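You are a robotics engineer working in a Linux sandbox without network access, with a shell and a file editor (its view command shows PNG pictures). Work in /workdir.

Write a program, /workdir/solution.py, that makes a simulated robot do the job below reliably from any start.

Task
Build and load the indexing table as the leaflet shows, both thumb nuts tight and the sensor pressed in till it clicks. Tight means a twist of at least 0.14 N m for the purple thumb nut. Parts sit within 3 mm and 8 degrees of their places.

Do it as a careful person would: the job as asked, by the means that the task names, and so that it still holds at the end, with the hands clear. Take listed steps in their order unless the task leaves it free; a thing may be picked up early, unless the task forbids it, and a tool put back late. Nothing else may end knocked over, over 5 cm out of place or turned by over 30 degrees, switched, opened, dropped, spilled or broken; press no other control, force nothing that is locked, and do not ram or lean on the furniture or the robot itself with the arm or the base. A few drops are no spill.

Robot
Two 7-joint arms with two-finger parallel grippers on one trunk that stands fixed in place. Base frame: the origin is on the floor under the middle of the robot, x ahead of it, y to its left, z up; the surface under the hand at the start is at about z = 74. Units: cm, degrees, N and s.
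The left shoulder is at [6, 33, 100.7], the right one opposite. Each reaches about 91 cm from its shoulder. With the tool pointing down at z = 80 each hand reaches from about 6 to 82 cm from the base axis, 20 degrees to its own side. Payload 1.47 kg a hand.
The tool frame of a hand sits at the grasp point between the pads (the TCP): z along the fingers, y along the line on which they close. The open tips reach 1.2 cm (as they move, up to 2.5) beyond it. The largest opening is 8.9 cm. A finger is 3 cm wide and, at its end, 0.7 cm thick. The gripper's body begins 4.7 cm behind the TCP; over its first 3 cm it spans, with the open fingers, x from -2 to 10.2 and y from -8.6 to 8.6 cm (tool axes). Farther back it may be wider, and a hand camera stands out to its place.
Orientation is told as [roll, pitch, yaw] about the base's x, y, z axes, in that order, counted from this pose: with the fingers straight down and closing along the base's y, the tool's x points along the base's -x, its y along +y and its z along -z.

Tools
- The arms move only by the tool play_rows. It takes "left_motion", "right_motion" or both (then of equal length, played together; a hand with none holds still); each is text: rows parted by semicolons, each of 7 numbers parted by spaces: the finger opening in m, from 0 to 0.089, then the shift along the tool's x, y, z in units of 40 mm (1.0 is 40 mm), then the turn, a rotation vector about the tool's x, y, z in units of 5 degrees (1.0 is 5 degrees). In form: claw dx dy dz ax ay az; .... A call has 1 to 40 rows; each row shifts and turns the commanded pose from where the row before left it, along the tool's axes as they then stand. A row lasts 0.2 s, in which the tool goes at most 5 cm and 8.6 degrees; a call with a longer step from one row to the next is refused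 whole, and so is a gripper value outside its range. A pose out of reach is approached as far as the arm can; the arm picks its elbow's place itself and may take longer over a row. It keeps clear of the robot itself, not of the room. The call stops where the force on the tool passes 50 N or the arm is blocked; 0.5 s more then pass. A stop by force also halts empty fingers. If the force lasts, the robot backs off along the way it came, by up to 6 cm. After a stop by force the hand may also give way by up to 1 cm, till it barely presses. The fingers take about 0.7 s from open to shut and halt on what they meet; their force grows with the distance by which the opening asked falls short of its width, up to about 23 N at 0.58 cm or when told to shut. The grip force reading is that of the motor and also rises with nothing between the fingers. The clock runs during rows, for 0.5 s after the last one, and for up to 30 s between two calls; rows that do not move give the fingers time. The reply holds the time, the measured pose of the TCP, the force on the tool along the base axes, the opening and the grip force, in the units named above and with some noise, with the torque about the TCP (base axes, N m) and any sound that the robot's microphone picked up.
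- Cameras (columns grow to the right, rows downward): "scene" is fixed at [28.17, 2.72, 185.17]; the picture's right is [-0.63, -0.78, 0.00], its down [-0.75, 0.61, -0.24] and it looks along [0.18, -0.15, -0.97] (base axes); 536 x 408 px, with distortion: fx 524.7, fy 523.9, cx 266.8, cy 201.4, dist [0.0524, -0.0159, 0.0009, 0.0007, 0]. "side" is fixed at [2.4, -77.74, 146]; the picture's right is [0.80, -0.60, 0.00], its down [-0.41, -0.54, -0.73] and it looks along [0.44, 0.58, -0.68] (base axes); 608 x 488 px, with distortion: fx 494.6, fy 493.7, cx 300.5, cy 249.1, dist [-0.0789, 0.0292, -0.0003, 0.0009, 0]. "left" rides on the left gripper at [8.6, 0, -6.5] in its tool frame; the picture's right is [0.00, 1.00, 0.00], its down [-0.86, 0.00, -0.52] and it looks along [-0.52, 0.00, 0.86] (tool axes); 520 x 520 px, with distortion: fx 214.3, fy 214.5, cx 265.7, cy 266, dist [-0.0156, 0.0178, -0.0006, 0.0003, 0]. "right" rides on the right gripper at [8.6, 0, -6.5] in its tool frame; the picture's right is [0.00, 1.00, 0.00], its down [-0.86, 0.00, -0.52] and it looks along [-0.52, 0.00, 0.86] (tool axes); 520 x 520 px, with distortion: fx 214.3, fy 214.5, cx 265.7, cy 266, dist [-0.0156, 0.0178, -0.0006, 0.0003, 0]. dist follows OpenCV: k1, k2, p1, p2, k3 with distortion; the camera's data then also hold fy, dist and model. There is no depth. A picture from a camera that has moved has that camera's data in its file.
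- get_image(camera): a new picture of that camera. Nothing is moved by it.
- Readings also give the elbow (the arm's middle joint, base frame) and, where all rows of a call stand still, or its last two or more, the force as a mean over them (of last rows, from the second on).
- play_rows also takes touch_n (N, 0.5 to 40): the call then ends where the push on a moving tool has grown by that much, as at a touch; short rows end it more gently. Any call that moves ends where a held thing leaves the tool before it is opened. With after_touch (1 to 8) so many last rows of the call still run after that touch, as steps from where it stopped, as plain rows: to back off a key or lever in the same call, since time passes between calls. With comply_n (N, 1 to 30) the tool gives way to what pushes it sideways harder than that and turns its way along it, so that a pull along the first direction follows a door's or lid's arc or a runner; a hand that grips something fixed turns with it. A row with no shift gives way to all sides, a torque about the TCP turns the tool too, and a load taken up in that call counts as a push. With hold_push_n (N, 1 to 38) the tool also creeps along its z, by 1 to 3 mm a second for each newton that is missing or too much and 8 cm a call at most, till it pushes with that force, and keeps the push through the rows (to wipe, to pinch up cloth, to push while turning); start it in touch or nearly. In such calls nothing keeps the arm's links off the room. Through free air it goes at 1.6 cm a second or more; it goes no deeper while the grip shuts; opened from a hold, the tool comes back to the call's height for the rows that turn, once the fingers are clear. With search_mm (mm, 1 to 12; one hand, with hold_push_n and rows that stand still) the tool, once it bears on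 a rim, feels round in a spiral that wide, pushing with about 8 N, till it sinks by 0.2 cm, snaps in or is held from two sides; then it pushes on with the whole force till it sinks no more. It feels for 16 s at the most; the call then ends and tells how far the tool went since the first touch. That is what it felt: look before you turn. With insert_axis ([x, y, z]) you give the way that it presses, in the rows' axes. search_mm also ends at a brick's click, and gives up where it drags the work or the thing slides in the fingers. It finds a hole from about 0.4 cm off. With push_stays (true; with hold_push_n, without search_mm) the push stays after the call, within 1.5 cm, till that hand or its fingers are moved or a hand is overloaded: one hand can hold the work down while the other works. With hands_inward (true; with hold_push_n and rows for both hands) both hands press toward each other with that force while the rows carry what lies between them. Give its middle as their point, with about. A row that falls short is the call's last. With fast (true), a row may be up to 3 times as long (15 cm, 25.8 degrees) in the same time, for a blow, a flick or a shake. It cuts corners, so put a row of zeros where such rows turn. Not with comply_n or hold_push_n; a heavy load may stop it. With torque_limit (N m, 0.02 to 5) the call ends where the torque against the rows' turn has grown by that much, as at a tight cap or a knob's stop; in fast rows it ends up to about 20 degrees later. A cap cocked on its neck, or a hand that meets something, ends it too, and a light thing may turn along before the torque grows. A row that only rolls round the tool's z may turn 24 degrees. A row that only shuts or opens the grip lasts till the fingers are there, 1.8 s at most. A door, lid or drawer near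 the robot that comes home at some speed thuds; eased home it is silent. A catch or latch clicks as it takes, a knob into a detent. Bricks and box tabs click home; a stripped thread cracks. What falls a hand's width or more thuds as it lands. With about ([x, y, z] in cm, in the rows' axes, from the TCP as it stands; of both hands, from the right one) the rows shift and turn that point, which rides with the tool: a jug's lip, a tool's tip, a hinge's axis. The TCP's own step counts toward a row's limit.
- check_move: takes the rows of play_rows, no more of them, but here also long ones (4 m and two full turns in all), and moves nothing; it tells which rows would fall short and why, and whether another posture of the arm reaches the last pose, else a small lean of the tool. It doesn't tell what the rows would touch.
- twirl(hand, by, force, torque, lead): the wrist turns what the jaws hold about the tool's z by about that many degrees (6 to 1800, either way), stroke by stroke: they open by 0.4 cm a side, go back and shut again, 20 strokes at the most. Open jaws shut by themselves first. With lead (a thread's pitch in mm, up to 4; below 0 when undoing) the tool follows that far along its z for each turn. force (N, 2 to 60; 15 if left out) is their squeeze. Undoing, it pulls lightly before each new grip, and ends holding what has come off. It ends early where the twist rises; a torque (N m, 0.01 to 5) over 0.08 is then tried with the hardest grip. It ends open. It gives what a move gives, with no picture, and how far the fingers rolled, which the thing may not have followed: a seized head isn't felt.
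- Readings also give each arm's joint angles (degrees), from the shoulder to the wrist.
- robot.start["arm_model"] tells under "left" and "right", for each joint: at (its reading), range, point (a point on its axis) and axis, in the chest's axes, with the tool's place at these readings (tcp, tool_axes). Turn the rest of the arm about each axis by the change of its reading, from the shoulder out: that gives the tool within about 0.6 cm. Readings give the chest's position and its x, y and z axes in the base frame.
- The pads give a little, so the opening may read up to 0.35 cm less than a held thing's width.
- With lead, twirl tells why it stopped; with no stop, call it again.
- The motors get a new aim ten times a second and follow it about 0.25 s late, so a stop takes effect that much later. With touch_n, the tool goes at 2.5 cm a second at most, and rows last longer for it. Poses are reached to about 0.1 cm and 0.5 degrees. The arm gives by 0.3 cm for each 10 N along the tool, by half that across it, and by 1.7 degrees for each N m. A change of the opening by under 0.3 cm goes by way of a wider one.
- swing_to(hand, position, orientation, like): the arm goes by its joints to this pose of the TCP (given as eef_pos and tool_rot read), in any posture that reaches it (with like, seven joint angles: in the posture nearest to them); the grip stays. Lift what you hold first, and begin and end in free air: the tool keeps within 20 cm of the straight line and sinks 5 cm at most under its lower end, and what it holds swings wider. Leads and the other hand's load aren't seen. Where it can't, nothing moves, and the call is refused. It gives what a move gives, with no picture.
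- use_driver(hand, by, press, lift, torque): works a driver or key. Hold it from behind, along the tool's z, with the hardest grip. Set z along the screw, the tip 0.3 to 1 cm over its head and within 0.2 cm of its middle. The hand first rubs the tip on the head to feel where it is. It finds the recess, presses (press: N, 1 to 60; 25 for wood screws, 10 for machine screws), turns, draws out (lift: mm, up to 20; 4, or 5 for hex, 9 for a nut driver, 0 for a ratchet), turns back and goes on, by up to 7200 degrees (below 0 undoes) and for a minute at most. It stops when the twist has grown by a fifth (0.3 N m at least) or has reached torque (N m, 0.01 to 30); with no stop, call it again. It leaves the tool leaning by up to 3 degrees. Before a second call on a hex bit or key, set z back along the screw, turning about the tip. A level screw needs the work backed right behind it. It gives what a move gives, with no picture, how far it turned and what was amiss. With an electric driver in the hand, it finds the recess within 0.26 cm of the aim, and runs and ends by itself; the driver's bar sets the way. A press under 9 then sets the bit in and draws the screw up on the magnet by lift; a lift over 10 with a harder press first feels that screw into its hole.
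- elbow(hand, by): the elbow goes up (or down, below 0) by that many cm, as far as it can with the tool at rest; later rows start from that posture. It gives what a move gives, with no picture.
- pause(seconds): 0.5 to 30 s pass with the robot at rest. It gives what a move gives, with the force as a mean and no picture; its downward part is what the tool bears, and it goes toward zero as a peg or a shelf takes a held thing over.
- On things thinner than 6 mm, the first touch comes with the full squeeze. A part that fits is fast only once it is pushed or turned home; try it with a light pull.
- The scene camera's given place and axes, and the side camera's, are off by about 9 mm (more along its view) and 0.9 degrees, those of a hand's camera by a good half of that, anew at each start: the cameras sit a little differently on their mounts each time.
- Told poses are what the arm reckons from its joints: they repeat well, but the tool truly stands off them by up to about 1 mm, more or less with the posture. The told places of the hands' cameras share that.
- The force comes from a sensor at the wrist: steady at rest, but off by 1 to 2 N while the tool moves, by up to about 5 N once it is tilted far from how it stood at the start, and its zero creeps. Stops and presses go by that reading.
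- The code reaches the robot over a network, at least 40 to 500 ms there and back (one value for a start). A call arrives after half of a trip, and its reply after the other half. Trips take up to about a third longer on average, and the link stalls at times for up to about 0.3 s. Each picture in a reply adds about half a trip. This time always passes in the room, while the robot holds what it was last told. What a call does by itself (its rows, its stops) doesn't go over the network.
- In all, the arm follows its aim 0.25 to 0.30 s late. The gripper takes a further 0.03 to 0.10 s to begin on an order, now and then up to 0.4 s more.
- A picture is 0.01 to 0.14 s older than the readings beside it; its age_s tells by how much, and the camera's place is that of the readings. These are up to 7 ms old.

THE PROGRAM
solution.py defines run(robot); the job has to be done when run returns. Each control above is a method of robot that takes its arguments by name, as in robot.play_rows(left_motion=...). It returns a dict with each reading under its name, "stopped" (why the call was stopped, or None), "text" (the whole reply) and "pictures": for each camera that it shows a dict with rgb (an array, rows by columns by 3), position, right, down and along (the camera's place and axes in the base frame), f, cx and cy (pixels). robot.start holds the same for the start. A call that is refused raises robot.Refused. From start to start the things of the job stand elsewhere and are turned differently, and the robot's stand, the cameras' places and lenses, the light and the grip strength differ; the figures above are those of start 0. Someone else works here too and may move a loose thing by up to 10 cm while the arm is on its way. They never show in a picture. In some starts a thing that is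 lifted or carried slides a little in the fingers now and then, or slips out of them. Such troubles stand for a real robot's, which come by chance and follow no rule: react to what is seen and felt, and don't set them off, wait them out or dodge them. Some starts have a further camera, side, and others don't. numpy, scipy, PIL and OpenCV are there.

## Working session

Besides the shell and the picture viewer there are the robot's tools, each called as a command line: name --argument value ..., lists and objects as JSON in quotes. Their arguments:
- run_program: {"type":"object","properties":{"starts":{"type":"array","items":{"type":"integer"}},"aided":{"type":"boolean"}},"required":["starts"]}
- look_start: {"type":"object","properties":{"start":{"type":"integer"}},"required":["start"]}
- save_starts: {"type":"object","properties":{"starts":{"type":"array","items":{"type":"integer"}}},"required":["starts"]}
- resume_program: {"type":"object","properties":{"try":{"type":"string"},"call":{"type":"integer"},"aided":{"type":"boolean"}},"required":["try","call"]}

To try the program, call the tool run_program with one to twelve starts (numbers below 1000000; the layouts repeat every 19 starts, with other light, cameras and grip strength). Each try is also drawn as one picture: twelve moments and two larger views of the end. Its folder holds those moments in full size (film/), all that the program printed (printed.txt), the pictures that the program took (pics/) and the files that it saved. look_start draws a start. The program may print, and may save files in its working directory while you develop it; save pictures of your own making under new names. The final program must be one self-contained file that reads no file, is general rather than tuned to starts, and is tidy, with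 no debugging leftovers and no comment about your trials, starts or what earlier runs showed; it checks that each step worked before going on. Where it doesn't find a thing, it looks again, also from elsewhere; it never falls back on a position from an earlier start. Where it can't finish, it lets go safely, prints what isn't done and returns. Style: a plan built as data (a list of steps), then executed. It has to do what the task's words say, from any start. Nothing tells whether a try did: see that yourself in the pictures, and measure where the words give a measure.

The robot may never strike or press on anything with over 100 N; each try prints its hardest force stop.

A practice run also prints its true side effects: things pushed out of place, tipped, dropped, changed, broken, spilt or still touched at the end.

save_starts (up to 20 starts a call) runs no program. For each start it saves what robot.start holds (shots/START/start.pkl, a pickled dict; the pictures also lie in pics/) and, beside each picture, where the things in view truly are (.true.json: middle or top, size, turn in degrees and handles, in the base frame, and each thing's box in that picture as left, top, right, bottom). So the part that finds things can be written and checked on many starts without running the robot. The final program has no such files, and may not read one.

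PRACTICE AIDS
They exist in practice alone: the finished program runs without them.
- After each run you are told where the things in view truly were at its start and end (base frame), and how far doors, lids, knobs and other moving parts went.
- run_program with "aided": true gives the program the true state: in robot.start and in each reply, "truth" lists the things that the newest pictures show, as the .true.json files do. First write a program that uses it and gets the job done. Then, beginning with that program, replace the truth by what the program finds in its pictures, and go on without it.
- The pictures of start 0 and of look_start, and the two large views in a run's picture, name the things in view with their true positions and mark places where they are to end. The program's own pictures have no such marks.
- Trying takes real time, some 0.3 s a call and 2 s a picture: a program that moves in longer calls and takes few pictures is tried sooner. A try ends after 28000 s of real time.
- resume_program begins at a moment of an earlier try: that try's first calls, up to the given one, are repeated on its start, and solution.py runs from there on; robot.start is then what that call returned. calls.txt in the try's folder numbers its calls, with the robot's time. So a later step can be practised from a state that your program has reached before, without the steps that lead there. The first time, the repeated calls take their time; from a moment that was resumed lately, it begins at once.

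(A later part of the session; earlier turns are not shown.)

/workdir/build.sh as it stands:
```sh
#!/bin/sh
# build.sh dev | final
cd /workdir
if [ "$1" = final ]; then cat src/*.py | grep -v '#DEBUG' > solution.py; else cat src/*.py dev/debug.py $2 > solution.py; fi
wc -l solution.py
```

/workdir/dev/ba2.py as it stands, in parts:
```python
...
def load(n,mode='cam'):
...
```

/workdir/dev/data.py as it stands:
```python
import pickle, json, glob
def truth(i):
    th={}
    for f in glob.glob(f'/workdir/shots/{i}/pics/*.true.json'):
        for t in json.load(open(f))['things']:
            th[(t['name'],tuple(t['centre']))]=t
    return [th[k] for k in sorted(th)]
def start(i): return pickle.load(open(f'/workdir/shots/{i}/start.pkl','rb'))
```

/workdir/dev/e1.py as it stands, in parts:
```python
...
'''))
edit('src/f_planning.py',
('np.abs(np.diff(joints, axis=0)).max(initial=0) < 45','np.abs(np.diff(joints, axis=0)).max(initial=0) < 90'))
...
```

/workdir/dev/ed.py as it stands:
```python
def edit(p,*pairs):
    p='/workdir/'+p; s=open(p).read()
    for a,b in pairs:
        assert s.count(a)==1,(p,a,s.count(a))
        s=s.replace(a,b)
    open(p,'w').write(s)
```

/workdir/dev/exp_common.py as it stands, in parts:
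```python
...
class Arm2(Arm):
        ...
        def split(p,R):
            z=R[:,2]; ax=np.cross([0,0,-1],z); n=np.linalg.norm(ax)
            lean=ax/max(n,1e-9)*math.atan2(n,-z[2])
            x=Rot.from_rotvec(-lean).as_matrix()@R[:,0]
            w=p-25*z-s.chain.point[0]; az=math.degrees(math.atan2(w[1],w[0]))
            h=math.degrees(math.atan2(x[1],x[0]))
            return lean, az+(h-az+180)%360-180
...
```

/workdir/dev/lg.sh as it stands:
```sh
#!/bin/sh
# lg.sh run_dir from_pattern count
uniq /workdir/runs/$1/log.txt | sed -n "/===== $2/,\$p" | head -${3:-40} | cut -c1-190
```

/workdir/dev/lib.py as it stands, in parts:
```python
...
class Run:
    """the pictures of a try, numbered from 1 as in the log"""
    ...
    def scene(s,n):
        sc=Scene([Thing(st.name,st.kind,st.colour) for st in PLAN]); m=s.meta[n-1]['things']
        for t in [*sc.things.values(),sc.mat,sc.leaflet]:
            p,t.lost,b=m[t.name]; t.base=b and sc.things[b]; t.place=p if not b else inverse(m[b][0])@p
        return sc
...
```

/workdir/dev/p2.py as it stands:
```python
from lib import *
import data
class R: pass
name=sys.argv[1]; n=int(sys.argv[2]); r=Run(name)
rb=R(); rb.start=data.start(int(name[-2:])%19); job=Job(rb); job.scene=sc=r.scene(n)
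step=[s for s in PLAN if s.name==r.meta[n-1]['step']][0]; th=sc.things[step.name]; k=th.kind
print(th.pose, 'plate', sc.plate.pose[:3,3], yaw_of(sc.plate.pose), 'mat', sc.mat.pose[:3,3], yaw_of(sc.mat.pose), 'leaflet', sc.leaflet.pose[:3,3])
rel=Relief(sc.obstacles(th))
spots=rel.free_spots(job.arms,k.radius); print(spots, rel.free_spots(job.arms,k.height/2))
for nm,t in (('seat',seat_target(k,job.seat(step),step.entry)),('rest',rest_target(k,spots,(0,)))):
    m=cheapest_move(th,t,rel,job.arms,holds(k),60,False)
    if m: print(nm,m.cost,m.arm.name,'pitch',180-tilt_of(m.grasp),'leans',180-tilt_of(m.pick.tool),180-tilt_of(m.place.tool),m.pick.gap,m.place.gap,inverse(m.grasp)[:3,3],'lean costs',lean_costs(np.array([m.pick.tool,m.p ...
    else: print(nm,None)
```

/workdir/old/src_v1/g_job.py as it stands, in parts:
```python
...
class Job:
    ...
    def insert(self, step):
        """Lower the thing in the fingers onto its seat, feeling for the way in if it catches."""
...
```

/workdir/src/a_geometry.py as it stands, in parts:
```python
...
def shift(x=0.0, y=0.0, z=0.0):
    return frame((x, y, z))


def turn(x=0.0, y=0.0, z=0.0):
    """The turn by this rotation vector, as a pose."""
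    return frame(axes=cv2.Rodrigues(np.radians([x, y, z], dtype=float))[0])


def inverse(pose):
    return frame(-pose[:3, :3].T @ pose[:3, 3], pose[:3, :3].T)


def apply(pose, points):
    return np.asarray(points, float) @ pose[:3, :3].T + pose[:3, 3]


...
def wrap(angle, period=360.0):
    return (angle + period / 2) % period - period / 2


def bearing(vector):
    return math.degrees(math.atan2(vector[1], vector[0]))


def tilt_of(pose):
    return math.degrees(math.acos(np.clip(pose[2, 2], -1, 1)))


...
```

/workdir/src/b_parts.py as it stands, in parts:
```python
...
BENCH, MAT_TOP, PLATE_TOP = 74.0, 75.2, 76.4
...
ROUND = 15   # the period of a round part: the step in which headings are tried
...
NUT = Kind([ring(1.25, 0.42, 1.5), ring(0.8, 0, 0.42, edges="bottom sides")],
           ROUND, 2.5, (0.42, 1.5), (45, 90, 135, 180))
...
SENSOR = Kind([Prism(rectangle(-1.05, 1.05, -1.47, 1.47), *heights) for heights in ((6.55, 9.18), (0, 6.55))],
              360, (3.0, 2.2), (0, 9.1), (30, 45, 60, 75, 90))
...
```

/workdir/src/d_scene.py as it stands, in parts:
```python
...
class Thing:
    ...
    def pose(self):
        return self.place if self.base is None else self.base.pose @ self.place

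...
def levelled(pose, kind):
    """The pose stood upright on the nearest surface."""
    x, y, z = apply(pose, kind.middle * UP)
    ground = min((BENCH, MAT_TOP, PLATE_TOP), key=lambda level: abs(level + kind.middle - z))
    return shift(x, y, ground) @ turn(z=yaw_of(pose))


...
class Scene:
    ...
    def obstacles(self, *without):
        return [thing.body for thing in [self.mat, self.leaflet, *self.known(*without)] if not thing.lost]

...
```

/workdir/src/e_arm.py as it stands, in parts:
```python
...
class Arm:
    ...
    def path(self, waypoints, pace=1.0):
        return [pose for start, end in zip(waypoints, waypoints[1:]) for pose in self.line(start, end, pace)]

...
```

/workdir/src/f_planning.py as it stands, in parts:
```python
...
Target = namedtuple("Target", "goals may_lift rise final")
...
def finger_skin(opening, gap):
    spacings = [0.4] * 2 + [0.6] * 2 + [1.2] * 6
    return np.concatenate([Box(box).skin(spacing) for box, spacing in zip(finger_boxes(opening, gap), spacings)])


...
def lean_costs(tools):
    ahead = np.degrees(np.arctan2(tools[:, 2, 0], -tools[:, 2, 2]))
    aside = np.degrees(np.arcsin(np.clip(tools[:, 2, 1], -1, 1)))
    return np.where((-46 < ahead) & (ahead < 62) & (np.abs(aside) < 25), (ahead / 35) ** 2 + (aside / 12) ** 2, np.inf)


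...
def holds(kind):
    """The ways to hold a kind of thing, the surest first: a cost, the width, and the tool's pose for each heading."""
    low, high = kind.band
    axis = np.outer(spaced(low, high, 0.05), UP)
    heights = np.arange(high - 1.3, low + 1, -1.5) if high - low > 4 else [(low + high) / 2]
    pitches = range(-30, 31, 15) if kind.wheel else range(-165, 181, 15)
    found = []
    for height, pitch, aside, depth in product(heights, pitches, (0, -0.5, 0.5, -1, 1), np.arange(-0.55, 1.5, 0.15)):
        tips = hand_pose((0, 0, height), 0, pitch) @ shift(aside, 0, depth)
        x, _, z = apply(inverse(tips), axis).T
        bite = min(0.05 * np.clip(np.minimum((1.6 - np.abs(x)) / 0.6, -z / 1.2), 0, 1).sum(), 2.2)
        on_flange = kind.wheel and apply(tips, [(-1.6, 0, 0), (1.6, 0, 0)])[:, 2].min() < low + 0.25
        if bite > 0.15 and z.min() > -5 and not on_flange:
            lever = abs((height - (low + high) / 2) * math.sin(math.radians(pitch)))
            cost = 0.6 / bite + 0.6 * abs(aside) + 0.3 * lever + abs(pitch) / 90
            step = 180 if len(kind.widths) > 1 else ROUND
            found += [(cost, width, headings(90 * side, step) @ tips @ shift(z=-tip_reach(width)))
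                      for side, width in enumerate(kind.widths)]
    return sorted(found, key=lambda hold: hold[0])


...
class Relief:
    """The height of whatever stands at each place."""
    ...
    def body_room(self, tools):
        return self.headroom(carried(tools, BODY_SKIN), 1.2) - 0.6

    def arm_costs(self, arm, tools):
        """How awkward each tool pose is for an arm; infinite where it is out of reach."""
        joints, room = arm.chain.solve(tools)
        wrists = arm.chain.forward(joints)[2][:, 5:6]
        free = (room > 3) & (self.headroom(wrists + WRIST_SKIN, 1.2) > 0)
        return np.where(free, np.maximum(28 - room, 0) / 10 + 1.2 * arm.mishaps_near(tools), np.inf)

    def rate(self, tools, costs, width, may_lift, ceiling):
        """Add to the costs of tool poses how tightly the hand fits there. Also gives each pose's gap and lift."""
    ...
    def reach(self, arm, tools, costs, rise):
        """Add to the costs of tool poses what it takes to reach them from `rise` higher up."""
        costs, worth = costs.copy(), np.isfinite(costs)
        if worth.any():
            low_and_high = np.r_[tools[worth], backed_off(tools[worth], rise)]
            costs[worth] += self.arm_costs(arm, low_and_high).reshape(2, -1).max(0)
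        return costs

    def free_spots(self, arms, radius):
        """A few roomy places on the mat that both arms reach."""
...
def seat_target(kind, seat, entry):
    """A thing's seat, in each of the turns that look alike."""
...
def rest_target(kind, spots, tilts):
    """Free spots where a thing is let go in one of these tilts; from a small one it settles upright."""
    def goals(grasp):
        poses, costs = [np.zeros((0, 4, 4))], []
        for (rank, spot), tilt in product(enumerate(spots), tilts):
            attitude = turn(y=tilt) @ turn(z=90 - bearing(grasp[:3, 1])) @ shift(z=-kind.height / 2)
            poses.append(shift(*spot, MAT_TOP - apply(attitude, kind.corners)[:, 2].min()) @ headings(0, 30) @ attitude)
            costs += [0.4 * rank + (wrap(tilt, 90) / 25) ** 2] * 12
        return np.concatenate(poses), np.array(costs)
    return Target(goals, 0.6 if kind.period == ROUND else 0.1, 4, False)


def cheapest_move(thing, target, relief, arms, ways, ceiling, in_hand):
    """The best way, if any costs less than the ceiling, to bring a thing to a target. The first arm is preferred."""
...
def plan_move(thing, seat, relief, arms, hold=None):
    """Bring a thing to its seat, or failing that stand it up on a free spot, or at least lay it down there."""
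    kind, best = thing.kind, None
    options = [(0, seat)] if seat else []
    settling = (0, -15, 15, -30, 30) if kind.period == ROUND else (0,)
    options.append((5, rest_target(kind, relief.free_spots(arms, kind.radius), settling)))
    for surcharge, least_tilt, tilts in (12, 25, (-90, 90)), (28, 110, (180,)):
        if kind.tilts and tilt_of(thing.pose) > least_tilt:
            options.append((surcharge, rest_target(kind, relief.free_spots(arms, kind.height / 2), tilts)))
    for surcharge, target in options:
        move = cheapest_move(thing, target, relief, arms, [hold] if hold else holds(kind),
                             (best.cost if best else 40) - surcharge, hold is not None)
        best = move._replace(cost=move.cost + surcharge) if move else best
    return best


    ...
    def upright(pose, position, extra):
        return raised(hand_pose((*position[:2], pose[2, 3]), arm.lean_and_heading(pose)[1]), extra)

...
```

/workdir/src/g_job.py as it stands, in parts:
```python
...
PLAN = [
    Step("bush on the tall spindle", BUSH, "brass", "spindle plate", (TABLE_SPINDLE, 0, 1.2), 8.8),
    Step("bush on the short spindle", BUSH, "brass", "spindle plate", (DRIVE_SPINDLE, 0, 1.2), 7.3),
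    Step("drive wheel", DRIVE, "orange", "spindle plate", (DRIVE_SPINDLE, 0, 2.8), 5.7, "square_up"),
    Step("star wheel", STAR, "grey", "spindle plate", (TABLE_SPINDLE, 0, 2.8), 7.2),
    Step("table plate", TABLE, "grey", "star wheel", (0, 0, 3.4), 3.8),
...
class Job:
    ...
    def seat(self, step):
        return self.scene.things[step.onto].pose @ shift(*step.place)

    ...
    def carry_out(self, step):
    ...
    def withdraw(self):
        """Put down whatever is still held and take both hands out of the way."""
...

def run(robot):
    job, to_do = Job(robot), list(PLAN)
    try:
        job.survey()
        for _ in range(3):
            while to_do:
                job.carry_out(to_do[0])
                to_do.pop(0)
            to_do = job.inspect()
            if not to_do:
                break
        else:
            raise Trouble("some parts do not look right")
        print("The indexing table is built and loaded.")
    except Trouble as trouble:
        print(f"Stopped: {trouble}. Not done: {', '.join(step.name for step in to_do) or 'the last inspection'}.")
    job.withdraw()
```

```bash
cd /workdir; dev/lg.sh 024_start74 "nut on the short" 75 | cut -c1-170; echo; dev/lg.sh 024_start73 "sensor" 22 | cut -c1-170
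```

```text
[777 p78] ===== nut on the short spindle 976
[793 p81] find nut on the short spindle [0.86] [28.73 24.99 76.16] 0.0 -178.74 0.52
[793 p81] move nut on the short spindle right final 2.56 pitch 0 leans 0 0 gaps 0.9 0.9 lift -0.0 held [ 0.  -0.   2.8] 0.33
[803 p82] last look [ 0.02 -0.04  0.  ] 0.74 1.0
[810 p83] gripped 2.48 [ 0.01 -0.03 -0.07] [-0.06 -0.   -0.  ] 0.59
[822 p83] DROP [38.21  9.15 87.84]
[822 p83] TROUBLE slipped (injected) [ 41.4  15.3  12.  108.3  -3.6  56.8  67.3]
[840 p86] find nut on the short spindle [0.73] [36.35 21.51 75.71] 179.11 -111.15 0.71
[864 p89] find nut on the short spindle [0.72] [36.38 21.56 75.74] 179.41 -26.16 0.67
[864 p89] move nut on the short spindle left RELAY 33.04 pitch 180 leans 1 0 gaps 0.9 0.9 lift -0.0 held [-0.   -0.    1.33] 4.36
[879 p90] last look [ 0.03 -0.04  0.  ] 0.43 0.96
[885 p91] gripped 2.48 [ 0.05 -0.03  0.07] [-0.11  0.01 -0.  ] 0.42
[904 p92] load [-0.   -0.    0.14] [-0.01  0.04  0.  ] 0.51
[925 p95] find nut on the short spindle [0.69] [31.01  1.38 75.76] 177.71 -6.32 0.59
[925 p95] move nut on the short spindle left RELAY 32.42 pitch 180 leans 2 0 gaps 0.9 0.9 lift -0.0 held [-0.   -0.    1.33] 4.2
[938 p96] last look [ 0.03 -0.02  0.  ] 0.5 0.92
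[945 p97] gripped 2.48 [0.01 0.02 0.13] [-0.02  0.03 -0.  ] 0.34
[965 p98] load [-0.   -0.    0.22] [-0.    0.02  0.  ] 0.65
[986 p101] find nut on the short spindle [0.71] [31.09  1.37 75.79] 178.49 9.04 0.6
[986 p101] move nut on the short spindle left RELAY 31.72 pitch 180 leans 2 0 gaps 0.9 0.9 lift 0.01 held [-0.   -0.    1.18] 3.73
[999 p102] last look [0.05 0.02 0.  ] 0.54 0.94
[1006 p103] gripped 2.48 [-0.    0.04  0.16] [-0.08  0.02 -0.  ] 0.38
[1026 p104] load [-0.  -0.   0.1] [-0.01  0.03  0.  ] 0.53
[1048 p107] find nut on the short spindle [0.72] [30.91  1.31 75.79] 178.66 2.81 0.62
[1048 p107] move nut on the short spindle left RELAY 31.72 pitch 180 leans 1 0 gaps 0.9 0.9 lift 0.01 held [-0.   -0.    1.18] 3.6
[1060 p108] last look [0.04 0.02 0.  ] 0.51 0.94
[1067 p109] gripped 2.48 [-0.01  0.01 -0.  ] [-0.06  0.01 -0.  ] 0.36
[1087 p110] load [-0.   -0.01  0.13] [-0.02  0.03  0.  ] 0.59
[1108 p113] find nut on the short spindle [0.69] [31.07  1.33 75.82] 177.56 5.82 0.56
[1108 p113] move nut on the short spindle left RELAY 32.02 pitch 180 leans 2 0 gaps 0.9 0.9 lift 0.01 held [ 0.5  -0.    1.18] 3.57
[1122 p114] last look [-0.1  -0.01  0.  ] 0.53 1.0
[1129 p115] gripped 2.44 [-0.03 -0.03  0.07] [-0.06  0.    0.  ] 0.53
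[1142 p116] load [-0.01 -0.    0.04] [ 0.01 -0.04  0.  ] 0.51
[1163 p119] find nut on the short spindle [0.72] [30.93  1.31 75.81] 178.53 41.31 0.6
[1163 p119] move nut on the short spindle left RELAY 31.72 pitch 180 leans 1 0 gaps 0.9 0.9 lift 0.01 held [-0.   -0.    1.18] 3.66
[1177 p120] last look [-0.01  0.04  0.  ] 0.67 0.99
[1184 p121] gripped 2.48 [-0.06  0.05  0.07] [0.   0.02 0.  ] 0.53
[1205 p122] load [-0.   -0.01  0.11] [-0.03  0.03  0.  ] 0.6
[1236 p125] find nut on the short spindle [0.7] [31.04  1.38 75.91] 3.61 -67.03 0.65
[1236 p125] move nut on the short spindle left final 1.7 pitch 0 leans 4 0 gaps 0.9 0.9 lift -0.0 held [ 0.  -0.   3.1] 0.35
[1245 p126] last look [ 0.01 -0.06  0.  ] 0.57 0.98
[1252 p127] gripped 2.44 [-0.1   0.03  0.12] [-0.03  0.03  0.  ] 0.33
[1264 p128] load [-0.   -0.   -0.01] [ 0.01 -0.02 -0.  ] 0.46
[1264 p128]  swung [-0.   -0.   -0.01] [ 0.01 -0.02 -0.  ] 0.46
[1264 p128] plate [0.02 0.07 0.  ] -89.63 0.71
[1264 p128]   drive wheel -0.66 0.74
[1264 p128]   table plate -0.48 0.24
[1267 p128]  miss [-0.    0.03  0.04] [ 0.21 -0.22 -0.27]
[1267 p128]  at [-0.04  0.01  2.25] 0.85 
[1271 p128]  at [-0.02  0.02  0.43] 0.85 
[1278 p128]  at [ 0.04  0.   -0.4 ] 0.85 : it sank and bears again, or is held from two sides
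[1307 p128] twirl 360.0 None [ 0.04  0.08 -0.38] -42.0 
[1310 p129] seated [ 0.06  0.01 -0.24] [-0.18  0.44 -0.12] 0.44
[1361 p129] twirl 720.0 None [ 0.14  0.02 -0.11] -39.9 
[1364 p130] seated [-0.   -0.04  0.05] [-0.07  0.18  0.06] 0.4
[1414 p130] twirl 720.0 None [ 0.06  0.04 -0.06] -39.6 
[1417 p131] seated [ 0.13 -0.05 -0.19] [ 0.14  0.83 -0.01] 0.48
[1468 p131] twirl 720.0 None [0.12 0.02 0.1 ] -39.3 
[1471 p132] seated [ 0.01 -0.05  0.08] [0.19 0.19 0.05] 0.4
[1475 p132] TROUBLE the nut on the short spindle does not get tight [ 20.3  20.5  25.4 105.7 -11.8  54.1 -40.5]
[1493 p135] seated [ 0.07 -0.03 -0.43] [0.56 0.14 0.07] 0.69
[1493 p135] move nut on the short spindle left final 1.69 pitch 0 leans 2 0 gaps 0.9 0.9 lift -0.0 held [ 0.  -0.   3.1] 0.39
[1499 p136] last look [0.12 0.01 0.  ] 0.49 0.95
[1506 p137] gripped 2.48 [-0.1   0.02  0.09] [0.07 0.01 0.  ] 0.38
[1506 p137]  at [ 0.14  0.17 -0.29] 0.85 
[1513 p137]  at [ 0.11  0.18 -0.33] 0.85 : it sank and bears again, or is held from two sides
[1532 p137] twirl 360.0 None [ 0.04 -0.01 -0.23] -130.2 
[1535 p138] seated [-0.   -0.03  0.05] [0.03 0.03 0.03] 0.43
[1584 p138] twirl 720.0 None [0.08 0.01 0.09] -135.0 
[1587 p139] seated [ 0.04 -0.02  0.04] [-0.12  0.08 -0.11] 0.4
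[1592 p139] TROUBLE the nut on the short spindle does not get tight [  -1.5   26.    50.5  106.7  -25.3   54.9 -137.2]
[1611 p142] seated [ 0.02 -0.04 -0.33] [ 0.56 -0.66  0.18] 0.67
[1611 p142] move nut on the short spindle left final 1.7 pitch 0 leans 4 0 gaps 0.9 0.9 lift -0.0 held [ 0.  -0.   3.1] 0.36
[1616 p143] last look [-0.01 -0.02  0.  ] 0.53 1.0
[1623 p144] gripped 2.48 [-0.1   0.05  0.05] [0.16 0.05 0.01] 0.4

[2056 p190] ===== sensor 2023
[2072 p193] find sensor [0.69] [ 47.6  -42.13  83.07] 0.0 77.58 1.46
[2072 p193] move sensor right final 0.27 pitch 0 leans 0 0 gaps 0.9 0.9 lift -0.0 held [ 0.   -0.    8.72] 1.77
[2083 p194] last look [ 0.01 -0.03  0.  ] 0.63 0.77
[2091 p195] gripped 2.99 [-0.06  0.03 -0.02] [-0.03  0.04 -0.  ] 0.58
[2102 p195] DROP [ 47.61 -29.84  87.81]
[2102 p195] TROUBLE slipped (injected) [ 31.9 -10.6 -26.2 127.5  -5.   62.3  -8.5]
[2116 p198] find sensor [0.6, -0.12, 0.61, 0.59, -0.2] [ 53.81 -28.87  77.46] 90.9 42.73 5.88
[2135 p201] find sensor [0.61, 0.61, -0.14, 0.17, -0.17] [ 53.8  -28.87  77.52] 90.06 44.23 6.35
[2135 p201] TROUBLE neither hand can get at the sensor [  15.    -8.1  -15.1  137.3   -2.5   50.4 -105.2]
[2160 p204] find sensor [0.63] [ 53.81 -28.88  77.54] 90.06 44.11 1.33
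[2160 p204] TROUBLE neither hand can get at the sensor [ 21.9  -2.4 -29.9 131.   -1.7  51.  -23.9]
[2182 p207] find sensor [0.59, 0.59, 0.18, -0.17, -0.2, -0.18] [ 53.8  -28.85  77.55] 89.97 44.22 6.92
[2182 p207] TROUBLE neither hand can get at the sensor [ 15.8   0.9 -22.  127.6   0.8  51.6  36.2]
[2209 p210] find sensor [0.58, 0.58, -0.13, 0.23, -0.16, -0.03] [ 53.8  -28.88  77.54] 89.64 43.74 6.63
[2209 p210] TROUBLE neither hand can get at the sensor [ 26.1  -7.2 -14.5 136.2  -2.3  50.9 116.4]
[2235 p213] find sensor [0.6, 0.6, -0.18, -0.14, -0.16] [ 53.79 -28.89  77.53] 90.14 44.35 5.97
[2235 p213] TROUBLE neither hand can get at the sensor [ 16.2  -6.6  -4.3 135.9  -0.6  50.2 -34.4]
[2259 p216] find sensor [0.6, 0.59, 0.13, 0.3, -0.17, 0.6, -0.15] [ 53.84 -28.88  77.58] 90.35 43.99 8.37
[2259 p216] TROUBLE neither hand can get at the sensor [ 13.4 -15.4  -8.4 144.4  -2.7  50.7  50. ]
[2287 p219] find sensor [0.59, 0.59, -0.13, 0.08, -0.07] [ 53.79 -28.9   77.5 ] 90.17 44.46 6.29
[2287 p219] TROUBLE neither hand can get at the sensor [   8.1   -1.6  -12.6  130.1   -0.4   51.7 -141.1]
```

```bash
cd /workdir/dev; cat >> p2.py <<'EOF'
t=rest_target(k,rel.free_spots(job.arms,k.height/2),(-90,90))
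def show(nm,m):
    if m: print(nm,round(m.cost,1),m.arm.name,'pitch',round(180-tilt_of(m.grasp)),'leans',round(180-tilt_of(m.pick.tool)),round(180-tilt_of(m.place.tool)),m.pick.gap,m.place.gap,round(m.place.lift,2),inverse(m.grasp)[:3,3],'lean costs',lean_costs(np.array([m.pick.tool,m.place.tool])),'arm',rel.arm_costs(m.arm,np.array([m.pick.tool,m.place.tool])))
    else: print(nm,None)
show('lay',cheapest_move(th,t,rel,job.arms,holds(k),60,False))
if k is NUT:
    for dz in (-.05,0,.05,.1,.2):
        th.place=shift(31,1.3,MAT_TOP+1.5+dz)@turn(y=180); show(f'ideal {dz}',cheapest_move(th,t,rel,job.arms,holds(k),60,False))
if k is SENSOR:
  for roll in (0,90):
    for h in range(0,360,30):
        th.place=shift(36.4,23.4,MAT_TOP+(1.1,1.5)[roll>0])@turn(z=h)@turn(y=90)@turn(z=roll)@shift(z=-k.height/2); show(f'roll {roll} top toward {h}',cheapest_move(th,rest_target(k,spots,(0,)),rel,job.arms,holds(k),60,False))
EOF
OMP_NUM_THREADS=1 python p2.py 024_start74 102 & OMP_NUM_THREADS=1 timeout 500 python p2.py 024_start62 178 > /tmp/o2.txt; wait; cat /tmp/o2.txt
```

```text
[[-0.99 -0.16  0.03 31.07]
 [-0.16  0.99  0.    1.36]
 [-0.03  0.   -1.   76.75]
 [ 0.    0.    0.    1.  ]] plate [46.82  1.39 75.2 ] -89.78075520899642 mat [42.92  1.02 74.  ] 0.03455636349925867 leaflet [67.83 -0.67 74.  ]
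[array([31.  ,  1.35]), array([36.85, 22.5 ]), array([31.9 ,  9.45])] [array([31.  ,  1.35]), array([31.45,  9.45]), array([36.85, 22.05])]
seat None
rest None
lay None
ideal -0.05 None
ideal 0 None
ideal 0.05 None
ideal 0.1 None
ideal 0.2 None
[[-0.    0.   -1.   41.11]
 [ 0.02  1.    0.   23.34]
 [ 1.   -0.02 -0.   76.32]
 [ 0.    0.    0.    1.  ]] plate [49.09  0.02 75.2 ] 96.98989113739846 mat [40.77 -1.21 74.  ] -1.8456301632321601 leaflet [62.02  9.62 74.  ]
[array([30.55, -6.3 ]), array([30.55,  1.8 ]), array([37.3, 20.7])] [array([36.4, 23.4]), array([ 36.4 , -23.85]), array([32.35, -8.1 ])]
seat None
rest 10.959886592681208 right pitch 59.999999999999986 leans 30.075272114537455 59.999999999999986 0.9 0.9 [-1.56 -0.    3.32] lean costs [0.75 2.94] arm [2.06 2.14]
lay 2.2 right pitch 90 leans 1 0 0.9 0.9 -0.0 [ 4.8  -0.    1.67] lean costs [0.01 0.  ] arm [0.03 0.  ]
roll 0 top toward 0 6.7 left pitch 60 leans 30 60 0.9 0.9 -0.0 [-4.16 -0.    4.82] lean costs [0.73 2.94] arm [0.   1.28]
roll 0 top toward 30 6.7 left pitch 60 leans 30 60 0.9 0.9 -0.0 [-4.16 -0.    4.82] lean costs [0.73 2.94] arm [0.   1.28]
roll 0 top toward 60 6.8 left pitch 45 leans 45 45 0.9 0.9 -0.0 [ 3.39 -0.    6.26] lean costs [1.65 1.65] arm [1.92 0.  ]
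roll 0 top toward 90 6.5 left pitch 45 leans 45 45 0.9 0.9 -0.0 [ 3.39 -0.    6.26] lean costs [1.65 1.65] arm [1.58 0.  ]
roll 0 top toward 120 6.7 left pitch 45 leans 45 45 0.9 0.9 -0.0 [ 3.39 -0.    6.26] lean costs [1.65 1.65] arm [1.58 0.  ]
roll 0 top toward 150 None
roll 0 top toward 180 10.9 right pitch 60 leans 30 60 0.9 0.9 -0.0 [-1.56 -0.    3.32] lean costs [0.73 2.94] arm [2.07 2.14]
roll 0 top toward 210 6.5 left pitch 45 leans 45 45 0.9 0.9 -0.0 [ 3.39 -0.    6.26] lean costs [1.65 1.65] arm [1.55 0.  ]
roll 0 top toward 240 6.5 left pitch 45 leans 45 45 0.9 0.9 -0.0 [ 3.39 -0.    6.26] lean costs [1.65 1.65] arm [1.62 0.  ]
roll 0 top toward 270 6.9 left pitch 45 leans 45 45 0.9 0.9 -0.0 [ 3.39 -0.    6.26] lean costs [1.65 1.65] arm [2.02 0.  ]
roll 0 top toward 300 5.6 right pitch 45 leans 45 45 0.9 0.9 -0.0 [ 3.39 -0.    6.26] lean costs [1.65 1.65] arm [0. 0.]
roll 0 top toward 330 6.2 right pitch 45 leans 45 45 0.9 0.9 -0.0 [ 3.39 -0.    6.26] lean costs [1.65 1.65] arm [0.59 0.  ]
roll 90 top toward 0 6.2 left pitch 60 leans 30 60 0.9 0.9 -0.0 [-4.16 -0.    4.4 ] lean costs [0.73 2.94] arm [0.   1.31]
roll 90 top toward 30 6.2 left pitch 60 leans 30 60 0.9 0.9 -0.0 [-4.16 -0.    4.4 ] lean costs [0.73 2.94] arm [0.   1.31]
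roll 90 top toward 60 6.2 left pitch 45 leans 45 45 0.9 0.9 -0.0 [ 3.39 -0.    5.69] lean costs [1.65 1.65] arm [1.92 0.  ]
roll 90 top toward 90 5.9 left pitch 45 leans 45 45 0.9 0.9 -0.0 [ 3.39 -0.    5.69] lean costs [1.65 1.65] arm [1.57 0.  ]
roll 90 top toward 120 6.1 left pitch 45 leans 45 45 0.9 0.9 -0.0 [ 3.39 -0.    5.69] lean costs [1.65 1.65] arm [1.58 0.  ]
roll 90 top toward 150 None
roll 90 top toward 180 10.7 right pitch 60 leans 30 60 0.9 0.9 -0.0 [-2.36 -0.    3.35] lean costs [0.73 2.94] arm [2.48 2.09]
roll 90 top toward 210 5.9 left pitch 45 leans 45 45 0.9 0.9 -0.0 [ 3.39 -0.    5.69] lean costs [1.65 1.65] arm [1.54 0.  ]
roll 90 top toward 240 5.9 left pitch 45 leans 45 45 0.9 0.9 -0.0 [ 3.39 -0.    5.69] lean costs [1.65 1.65] arm [1.61 0.  ]
roll 90 top toward 270 6.3 left pitch 45 leans 45 45 0.9 0.9 -0.0 [ 3.39 -0.    5.69] lean costs [1.65 1.65] arm [2.01 0.  ]
roll 90 top toward 300 5.0 right pitch 45 leans 45 45 0.9 0.9 -0.0 [ 3.39 -0.    5.69] lean costs [1.65 1.65] arm [0. 0.]
roll 90 top toward 330 5.6 right pitch 45 leans 45 45 0.9 0.9 -0.0 [ 3.39 -0.    5.69] lean costs [1.65 1.65] arm [0.56 0.  ]
```

```bash
cd /workdir/dev; cat v3.py; OMP_NUM_THREADS=1 python v3.py 024_start73 202 203 204; OMP_NUM_THREADS=1 timeout 100 python p2.py 024_start73 205 2>&1 | head -8
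```

```text
from lib import *
r=Run(sys.argv[1]); ims=[]
for n in map(int,sys.argv[2:]):
    v=r.view(n); m=r.meta[n-1]; b=[]
    if m['load']: b=[(r.scene(n).things[m['load']].kind.prisms, v.tool@m['held'])]
    ims.append(overlay(v,b,None,260,400,text=f"{n} {m['tag']}")); print(n,m['tag'],v.tool[:3,3],180-tilt_of(v.tool),m['opening'])
grid(ims,3)
202 look_at [ 54.38 -30.74  90.01] 0.0 8.87
203 look_at [ 62.56 -31.96  90.01] 0.0 8.87
204 look_at [ 48.88 -39.24  90.01] 0.0 8.87
```

View /tmp/a.png

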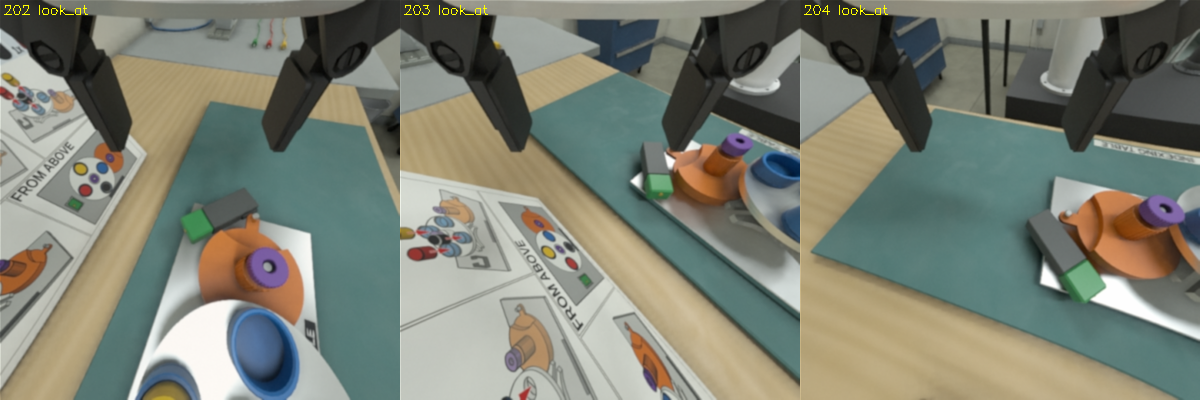

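```bash
cd /workdir; python - <<'EOF'
import sys; sys.path.insert(0,'dev')
from ed import edit
edit('src/f_planning.py',
("np.arange(high - 1.3, low + 1, -1.5)","np.arange(high - 1.3, low, -1.5)"),
('''    """Free spots where a thing is let go in one of these tilts; from a small one it settles upright."""
''','''    """Free spots where a thing is let go in one of these tilts; it settles on its end or side, whichever is nearer.

    A lying thing is hard to stand up while its top points at the robot.
    """
'''),
("            costs += [0.4 * rank + (wrap(tilt, 90) / 25) ** 2] * 12\n",
 "            costs.extend(0.4 * rank + (wrap(tilt, 90) / 25) ** 2 + 8 * np.maximum(-poses[-1][:, 0, 2] - 0.5, 0))\n"),
("(12, 25, (-90, 90))","(12, 25, (-90, 90, -105, 105) if kind is NUT else (-90, 90))"),
)
EOF
cd dev; cat > p3.py <<'EOF'
from lib import *
import data
class R: pass
name=sys.argv[1]; n=int(sys.argv[2]); r=Run(name)
rb=R(); rb.start=data.start(int(name.split('start')[1])%19); job=Job(rb); job.scene=sc=r.scene(n)
step=[s for s in PLAN if s.name==r.meta[n-1]['step']][0]; th=sc.things[step.name]; k=th.kind
rel=Relief(sc.obstacles(th))
for it in range(5):
    t=time.time(); m=plan_move(th,seat_target(k,job.seat(step),step.entry),rel,job.arms)
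    if not m: print(name,'NONE',time.time()-t); break
    end=m.place.tool@inverse(m.grasp)
    print(name,'tilt',round(tilt_of(th.pose)),'->',round(tilt_of(end)),end[:3,3],round(bearing(end[:3,2])),'cost',round(m.cost,1),m.arm.name,'pitch',round(180-tilt_of(m.grasp)),'leans',round(180-tilt_of(m.pick.tool)),round(180-tilt_of(m.place.tool)),m.pick.gap,m.place.gap,round(m.place.lift,2),inverse(m.grasp)[:3,3],round(time.time()-t))
    if m.final: break
    th.place=end
    if tilt_of(end)<40: th.place=levelled(th.pose,k)
    elif k is NUT and tilt_of(end)<120: th.place=shift(*end[:2,3],MAT_TOP+1.25)@turn(z=bearing(end[:3,2]))@turn(y=90)
EOF
export OMP_NUM_THREADS=1 OPENBLAS_NUM_THREADS=1; (python p3.py 024_start74 90;python p3.py 024_start74 102; python p3.py 024_start73 205) > /tmp/o1.txt 2>&1 & (python p3.py 024_start62 166; python p3.py 024_start62 178) > /tmp/o2.txt 2>&1; wait; cat /tmp/o1.txt /tmp/o2.txt
```

```text
024_start74 tilt 179 -> 180 [31.    1.35 76.7 ] 0 cost 33.0 left pitch 180 leans 1 0 0.9 0.9 -0.0 [-0.   -0.    1.33] 5
024_start74 tilt 180 -> 180 [31.    1.35 76.7 ] 0 cost 32.4 left pitch 180 leans 0 0 0.9 0.9 -0.0 [-0.   -0.    1.33] 5
024_start74 tilt 180 -> 180 [31.    1.35 76.7 ] 0 cost 32.4 left pitch 180 leans 0 0 0.9 0.9 -0.0 [-0.   -0.    1.33] 5
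024_start74 tilt 180 -> 180 [31.    1.35 76.7 ] 0 cost 32.4 left pitch 180 leans 0 0 0.9 0.9 -0.0 [-0.   -0.    1.33] 5
024_start74 tilt 180 -> 180 [31.    1.35 76.7 ] 0 cost 32.4 left pitch 180 leans 0 0 0.9 0.9 -0.0 [-0.   -0.    1.33] 5
024_start74 tilt 178 -> 180 [31.    1.35 76.7 ] 0 cost 31.7 left pitch 180 leans 2 0 0.9 0.9 0.01 [-0.   -0.    1.18] 5
024_start74 tilt 180 -> 180 [31.    1.35 76.7 ] 0 cost 32.4 left pitch 180 leans 0 0 0.9 0.9 -0.0 [-0.   -0.    1.33] 5
024_start74 tilt 180 -> 180 [31.    1.35 76.7 ] 0 cost 32.4 left pitch 180 leans 0 0 0.9 0.9 -0.0 [-0.   -0.    1.33] 5
024_start74 tilt 180 -> 180 [31.    1.35 76.7 ] 0 cost 32.4 left pitch 180 leans 0 0 0.9 0.9 -0.0 [-0.   -0.    1.33] 4
024_start74 tilt 180 -> 180 [31.    1.35 76.7 ] 0 cost 32.4 left pitch 180 leans 0 0 0.9 0.9 -0.0 [-0.   -0.    1.33] 4
024_start73 tilt 90 -> 90 [31.36  4.95 76.25] 0 cost 19.8 right pitch 90 leans 0 0 0.35 0.9 -0.0 [-0.7  -0.    1.67] 9
024_start73 tilt 90 -> 0 [47.66 -8.04 76.4 ] 34 cost 9.8 left pitch 30 leans 60 30 0.9 0.9 -0.0 [ 1.9  -0.    6.87] 3
024_start62 tilt 91 -> 0 [30.55 -6.3  75.2 ] -54 cost 13.1 left pitch 60 leans 31 60 0.9 0.9 -0.0 [-4.16 -0.    4.97] 8
024_start62 tilt 0 -> 0 [ 50.44 -11.    76.4 ] 123 cost 0.3 left pitch 0 leans 0 0 0.9 0.9 -0.0 [-0.   -0.    8.72] 1
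024_start62 tilt 90 -> 90 [36.4  27.99 76.25] -90 cost 14.2 right pitch 90 leans 1 0 0.9 0.9 -0.0 [ 4.8  -0.    1.67] 11
024_start62 tilt 90 -> 0 [30.55 -6.3  75.2 ] 72 cost 11.9 left pitch 45 leans 45 45 0.9 0.9 -0.0 [ 3.39 -0.    6.26] 6
024_start62 tilt 0 -> 0 [ 50.44 -11.    76.4 ] 123 cost 0.3 left pitch 0 leans 0 0 0.9 0.9 -0.0 [-0.   -0.    8.72] 1
```

```bash
cd /workdir/dev; cat > p4.py <<'EOF'
from lib import *
import data
class R: pass
name='024_start74'; n=102; r=Run(name)
rb=R(); rb.start=data.start(74%19); job=Job(rb); job.scene=sc=r.scene(n)
step=[s for s in PLAN if s.name==r.meta[n-1]['step']][0]; th=sc.things[step.name]; k=th.kind
rel=Relief(sc.obstacles(th)); th.place=shift(31,1.3,MAT_TOP+1.5)@turn(y=180)
spots=rel.free_spots(job.arms,k.height/2)
for cost,w,g in holds(k):
    p=180-tilt_of(g[0])
    if p<140: continue
    tools=th.pose@g; low=apply(tools[0],finger_skin(w,0.9))[:,2].min()-MAT_TOP
    if low<0: continue
    out=[]
    for tl in (-90,90,-105,105):
        goals,gc=rest_target(k,spots,(tl,)).goals(g[0]); ends=goals@g[0]
        lc=lean_costs(ends)
        if np.isfinite(lc.min()):
            c,_,lift=rel.rate(ends,gc+lc,w,0.6,99); c2=[rel.reach(a,ends,c,4).min() for a in job.arms]
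            out.append((tl,round(float(lc.min()),1),round(float(c.min()),1),np.round(c2,1),round(float(rel.body_room(ends).max()),2),round(float(apply(ends[0],finger_skin(w,0.9))[:,2].min()-MAT_TOP),2)))
    print(round(cost,1),round(p),inverse(g[0])[:3,3],'low',round(low,2),out)
EOF
OMP_NUM_THREADS=1 python p4.py
```

```text
3.2 180 [-0.   -0.    1.03] low 0.04 []
3.5 180 [-0.5  -0.    1.03] low 0.04 []
3.5 180 [ 0.5  -0.    1.03] low 0.04 []
3.7 180 [-0.   -0.    1.18] low 0.19 []
3.8 180 [ 1.   -0.    1.03] low 0.04 []
3.8 180 [-1.   -0.    1.03] low 0.04 []
4.0 180 [ 0.5  -0.    1.18] low 0.19 []
4.0 180 [-0.5  -0.    1.18] low 0.19 []
4.1 165 [-0.75 -0.    1.21] low 0.05 []
4.1 165 [ 0.75 -0.    1.21] low 0.05 [(-105, 2.9, inf, array([inf, inf]), 1.13, -1.08)]
4.3 180 [ 1.   -0.    1.18] low 0.19 []
4.3 180 [-1.   -0.    1.18] low 0.19 []
4.4 180 [-0.   -0.    1.33] low 0.34 []
4.6 165 [-0.25 -0.    1.36] low 0.06 []
4.6 165 [ 0.25 -0.    1.36] low 0.06 [(-105, 2.9, inf, array([inf, inf]), 1.64, -0.57)]
4.7 180 [-0.5  -0.    1.33] low 0.34 []
4.7 180 [ 0.5  -0.    1.33] low 0.34 []
4.8 150 [-0.52 -0.    1.46] low 0.07 [(105, 1.7, inf, array([inf, inf]), -0.75, -0.63)]
4.8 150 [ 0.52 -0.    1.46] low 0.07 [(-90, 2.9, inf, array([inf, inf]), 1.11, -1.1), (-105, 1.7, inf, array([inf, inf]), 4.06, -0.63)]
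4.9 165 [-0.75 -0.    1.36] low 0.19 []
4.9 165 [ 0.75 -0.    1.36] low 0.19 [(-105, 2.9, inf, array([inf, inf]), 1.2, -1.0)]
5.0 180 [ 1.   -0.    1.33] low 0.34 []
5.0 180 [-1.   -0.    1.33] low 0.34 []
5.7 165 [ 0.25 -0.    1.51] low 0.08 []
5.7 165 [-0.25 -0.    1.51] low 0.08 [(-105, 2.9, 4.0, array([6.7, 6.5]), 2.14, -0.06)]
5.7 180 [-0.   -0.    1.48] low 0.49 []
6.0 165 [-0.25 -0.    1.51] low 0.21 []
6.0 165 [ 0.25 -0.    1.51] low 0.21 [(-105, 2.9, inf, array([inf, inf]), 1.71, -0.5)]
6.0 180 [ 0.5  -0.    1.48] low 0.49 []
6.0 180 [-0.5  -0.    1.48] low 0.49 []
6.3 165 [-0.75 -0.    1.51] low 0.34 []
6.3 165 [ 0.75 -0.    1.51] low 0.34 [(-105, 2.9, inf, array([inf, inf]), 1.28, -0.93)]
6.3 180 [ 1.   -0.    1.48] low 0.49 []
6.3 180 [-1.   -0.    1.48] low 0.49 []
```

```bash
cd /workdir; python - <<'EOF'
import sys; sys.path.insert(0,'dev')
from ed import edit
edit('src/f_planning.py',("return Target(goals, 0.6 if kind.period == ROUND else 0.1, 4, False)","return Target(goals, 0.8 if kind.period == ROUND else 0.1, 4, False)"))
EOF
cd dev; OMP_NUM_THREADS=1 python p3.py 024_start74 90 & OMP_NUM_THREADS=1 python p3.py 024_start74 102 > /tmp/o1.txt; wait; cat /tmp/o1.txt; cd ..; grep -n -m3 "" runs/024_start74/calls.txt | cut -c1-200; awk '/ 8[23][0-9]\./' runs/024_start74/calls.txt | cut -c1-120 | head; ls dev
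```

```text
024_start74 tilt 179 -> 105 [31.09  8.82 76.8 ] 60 cost 25.5 left pitch 165 leans 14 60 0.9 0.9 0.7 [ 0.25 -0.    1.51] 3
024_start74 tilt 90 -> 30 [31.19  1.03 75.6 ] 120 cost 11.0 left pitch 60 leans 30 30 0.9 0.9 0.45 [ 0.33 -0.    2.47] 3
024_start74 tilt 0 -> 0 [46.84 -4.69 82.5 ] -90 cost 1.0 left pitch 0 leans 0 0 0.9 0.9 -0.0 [-0.  -0.   2.8] 0
024_start74 tilt 178 -> 105 [31.09  8.82 76.8 ] 60 cost 25.5 left pitch 165 leans 14 60 0.9 0.9 0.7 [ 0.25 -0.    1.51] 3
024_start74 tilt 90 -> 30 [31.19  1.03 75.6 ] 120 cost 11.0 left pitch 60 leans 30 30 0.9 0.9 0.45 [ 0.33 -0.    2.47] 3
024_start74 tilt 0 -> 0 [46.84 -4.69 82.5 ] -90 cost 1.0 left pitch 0 leans 0 0 0.9 0.9 -0.0 [-0.  -0.   2.8] 0
1:1 3.6 s swing_to
2:2 9.4 s swing_to
3:3 9.5 s get_image
252 820.3 s play_rows
253 821.9 s play_rows
254 823.4 s play_rows
255 826.5 s play_rows
256 826.7 s get_image
257 830.7 s play_rows
258 830.9 s get_image
259 839.9 s play_rows
b1.py
b2.py
b3.py
ba.py
ba2.py
base.py
cal.pkl
data.py
debug.py
drops.py
e1.py
ed.py
exp2.py
exp3.py
exp4.py
exp5.py
exp_common.py
inject.py
kin.py
lg.sh
lib.py
mont.py
p1.py
p2.py
p3.py
p4.py
slips.py
t.py
t10.py
t11.py
t12.py
t13.py
t2.py
t3.py
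t4.py
t5.py
t6.py
t7.py
t8.py
t9.py
v1.py
v2.py
v3.py
v4.py
x1.py
```

```bash
cd /workdir; cat > dev/mkres.py <<'EOF'
# mkres.py RUN n : extra code that restores the scene of picture n and does only that step
import sys,pickle,numpy as np
m=pickle.load(open(f'/workdir/runs/{sys.argv[1]}/pics.pkl','rb'))[int(sys.argv[2])-1]
L=lambda a: None if a is None else np.asarray(a).tolist()
print("_TH =",{k:(L(p),bool(l),b) for k,(p,l,b) in m['things'].items()})
print("_CA =",{k:(L(c),L(g)) for k,(c,g) in m['cams'].items()})
print("_ST, _AR =",repr(m['step']),",",repr(m['arm']))
print('''
def run(robot):
    job = Job(robot); sc = job.scene
    for t in [*sc.things.values(), sc.mat, sc.leaflet]:
        p, t.lost, b = _TH[t.name]; t.base = b and sc.things[b]; p = np.array(p); t.place = p if not b else inverse(np.array(_TH[b][0])) @ p; t.finished = bool(b)
    for a in job.arms:
        a.camera.correction, a.camera.gain = map(np.array, _CA[a.name])
        if a.name == _AR: job.arm = a
    try: job.carry_out([s for s in PLAN if s.name == _ST][0]); print("step done")
    except Trouble as e: print("FAILED", e)
    job.withdraw()
''')
EOF
python dev/mkres.py 024_start74 86 > /tmp/res.py; ./build.sh dev /tmp/res.py; sed -n 258,262p runs/024_start74/calls.txt
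```

```text
1884 solution.py
258 830.9 s get_image
259 839.9 s play_rows
260 840.0 s get_image
261 847.2 s play_rows
262 850.1 s swing_to
```

resume_program --try "024_start74" --call 259 --aided true

```text
start 74: the program ran to its end; ended at 1232 s after 96 calls; force stops 0; side effects: none; picture: runs/025_start74/film.png
truly, at the start (base frame, cm): spindle plate middle [46.9, 1.4, 80.2], turned -90.0 degrees; brass bush middle [34.9, -0.3, 76.0], turned -161.0 degrees; brass bush middle [29.8, 1.2, 76.0], turned -143.0 degrees; orange drive wheel middle [55.0, 28.7, 77.4], turned 12.0 degrees; white star wheel middle [33.6, 35.9, 77.3], turned 30.0 degrees; round table plate middle [57.7, -35.6, 76.5], turned 60.0 degrees; blue nest cup middle [56.7, -20.5, 76.3], turned 163.0 degrees; blue nest cup middle [37.4, -38.8, 76.3], turned 64.0 degrees; blue nest cup middle [31.9, -8.8, 76.3], turned -110.0 degrees; blue nest cup middle [36.4, -20.1, 76.3], turned -157.0 degrees; red test slug middle [27.6, -30.5, 76.4], turned -81.0 degrees; black test slug middle [46.7, -21.6, 76.4], turned -151.0 degrees; yellow test slug middle [60.5, -14.5, 75.7], turned 123.0 degrees; purple thumb nut middle [31.4, 7.8, 75.9], turned -61.0 degrees; purple thumb nut middle [28.8, 25.0, 75.9], turned 36.0 degrees; green-headed sensor middle [45.0, -43.8, 75.1], turned -138.0 degrees
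truly, at the end (base frame, cm): spindle plate middle [46.9, 1.4, 80.2], turned -90.0 degrees; brass bush middle [46.9, 3.9, 77.2], turned 150.0 degrees; brass bush middle [46.9, -4.6, 77.2], turned 142.0 degrees; orange drive wheel middle [46.9, -5.7, 80.2], turned -90.0 degrees; white star wheel middle [46.9, 3.8, 80.1], turned 0.0 degrees; round table plate middle [46.9, 3.8, 82.7], turned -90.0 degrees; blue nest cup middle [56.7, -20.5, 76.3], turned 163.0 degrees; blue nest cup middle [37.4, -38.8, 76.3], turned 64.0 degrees; blue nest cup middle [31.9, -8.8, 76.3], turned -110.0 degrees; blue nest cup middle [36.4, -20.1, 76.3], turned -157.0 degrees; red test slug middle [27.6, -30.5, 76.4], turned -81.0 degrees; black test slug middle [46.7, -21.6, 76.4], turned -151.0 degrees; yellow test slug middle [60.6, -14.5, 75.7], turned 122.0 degrees; purple thumb nut middle [46.8, 3.8, 84.8], turned -109.0 degrees; purple thumb nut middle [46.9, -4.7, 83.3], turned -140.0 degrees; green-headed sensor middle [45.0, -43.8, 75.1], turned -95.0 degrees
step done
```

```bash
cd /workdir; dev/lg.sh 025_start74 "nut" 60 | cut -c1-170
```

```text
[840 p0] ===== nut on the short spindle 589
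[852 p3] find nut on the short spindle [0.7] [36.35 21.54 75.72] 178.36 107.05 0.65
[874 p6] find nut on the short spindle [0.72] [36.38 21.56 75.74] 178.68 11.12 0.68
[874 p6] move nut on the short spindle left RELAY 25.47 pitch 165 leans 14 60 gaps 0.9 0.9 lift 0.7 held [ 0.25 -0.    1.51] 3.3
[889 p7] last look [0.02 0.01 0.  ] 0.57 0.89
[896 p8] gripped 2.48 [-0.09 -0.    0.08] [-0.08  0.03  0.02] 0.4
[916 p9] load [-0.01 -0.01 -0.03] [0.01 0.   0.03] 0.62
[938 p12] find nut on the short spindle [0.66] [31.31  9.31 76.48] 90.31 58.57 0.63
[938 p12] move nut on the short spindle left RELAY 10.99 pitch 60 leans 30 30 gaps 0.9 0.9 lift 0.45 held [ 0.33 -0.    2.47] 2.78
[950 p13] last look [ 0.03 -0.05  0.  ] 0.43 1.0
[958 p14] gripped 2.48 [-0.08  0.02 -0.  ] [-0.06  0.01 -0.04] 0.29
[976 p15] load [-0.   -0.    0.02] [-0.02 -0.02  0.01] 0.67
[998 p18] find nut on the short spindle [0.83] [31.24  0.87 76.16] 0.0 -21.6 0.69
[998 p18] move nut on the short spindle left final 0.96 pitch 0 leans 0 0 gaps 0.9 0.9 lift -0.0 held [ 0.  -0.   2.8] 0.3
[1007 p19] last look [-0.05 -0.    0.  ] 0.64 1.0
[1014 p20] gripped 2.48 [-0.08  0.02  0.02] [ 0. -0. -0.] 0.62
[1027 p21] load [-0.01 -0.    0.02] [ 0.06 -0.04 -0.  ] 0.75
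[1027 p21] plate [0.03 0.08 0.  ] -89.61 0.7
[1027 p21]   drive wheel -0.7 0.68
[1027 p21]   table plate -0.48 0.26
[1030 p21]  miss [-0.03  0.09  0.05] [-0.03  0.16 -0.09]
[1030 p21]  at [-0.09 -0.04  2.25] 0.85 
[1033 p21]  at [0.03 0.02 0.76] 0.85 ): the force on the tool changed by as much as was a
[1040 p21]  at [0.04 0.03 0.71] 0.85 : it sank and bears again, or is held from two sides
[1068 p21] twirl 360.0 None [0.01 0.02 0.56] -42.1 
[1070 p22] seated [ 0.12 -0.07  0.9 ] [-0.02  0.18  0.03] 0.74
[1120 p22] twirl 720.0 None [0.05 0.03 0.06] -39.2 
[1124 p23] seated [ 0.12 -0.04  0.68] [ 0.2  -0.03 -0.03] 0.77
[1174 p23] twirl 720.0 None [-0.04  0.06 -0.07] -37.4 
[1177 p24] seated [ 0.14 -0.04  0.43] [0.36 0.56 0.03] 0.74
[1213 p24] twirl 346.0 the twist at the wrist rose to the torque asked for [0.06 0.07 0.18] 13.2 
[1216 p25] seated [0.15 0.09 0.33] [-0.07  0.36 -0.2 ] 0.7
[1220 p25] twist stopped in row 4 (left hand): the torque grew by the amount asked; the commanded pose is now the measured one 
[1224 p26] plate [ 0.02 -0.02  0.  ] -89.79 0.71
[1224 p26]   drive wheel -0.58 0.65
[1224 p26]   table plate -0.15 0.69
[1224 p26] seated [0.12 0.11 0.37] [-0.17  0.13 -0.11] 0.76
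```

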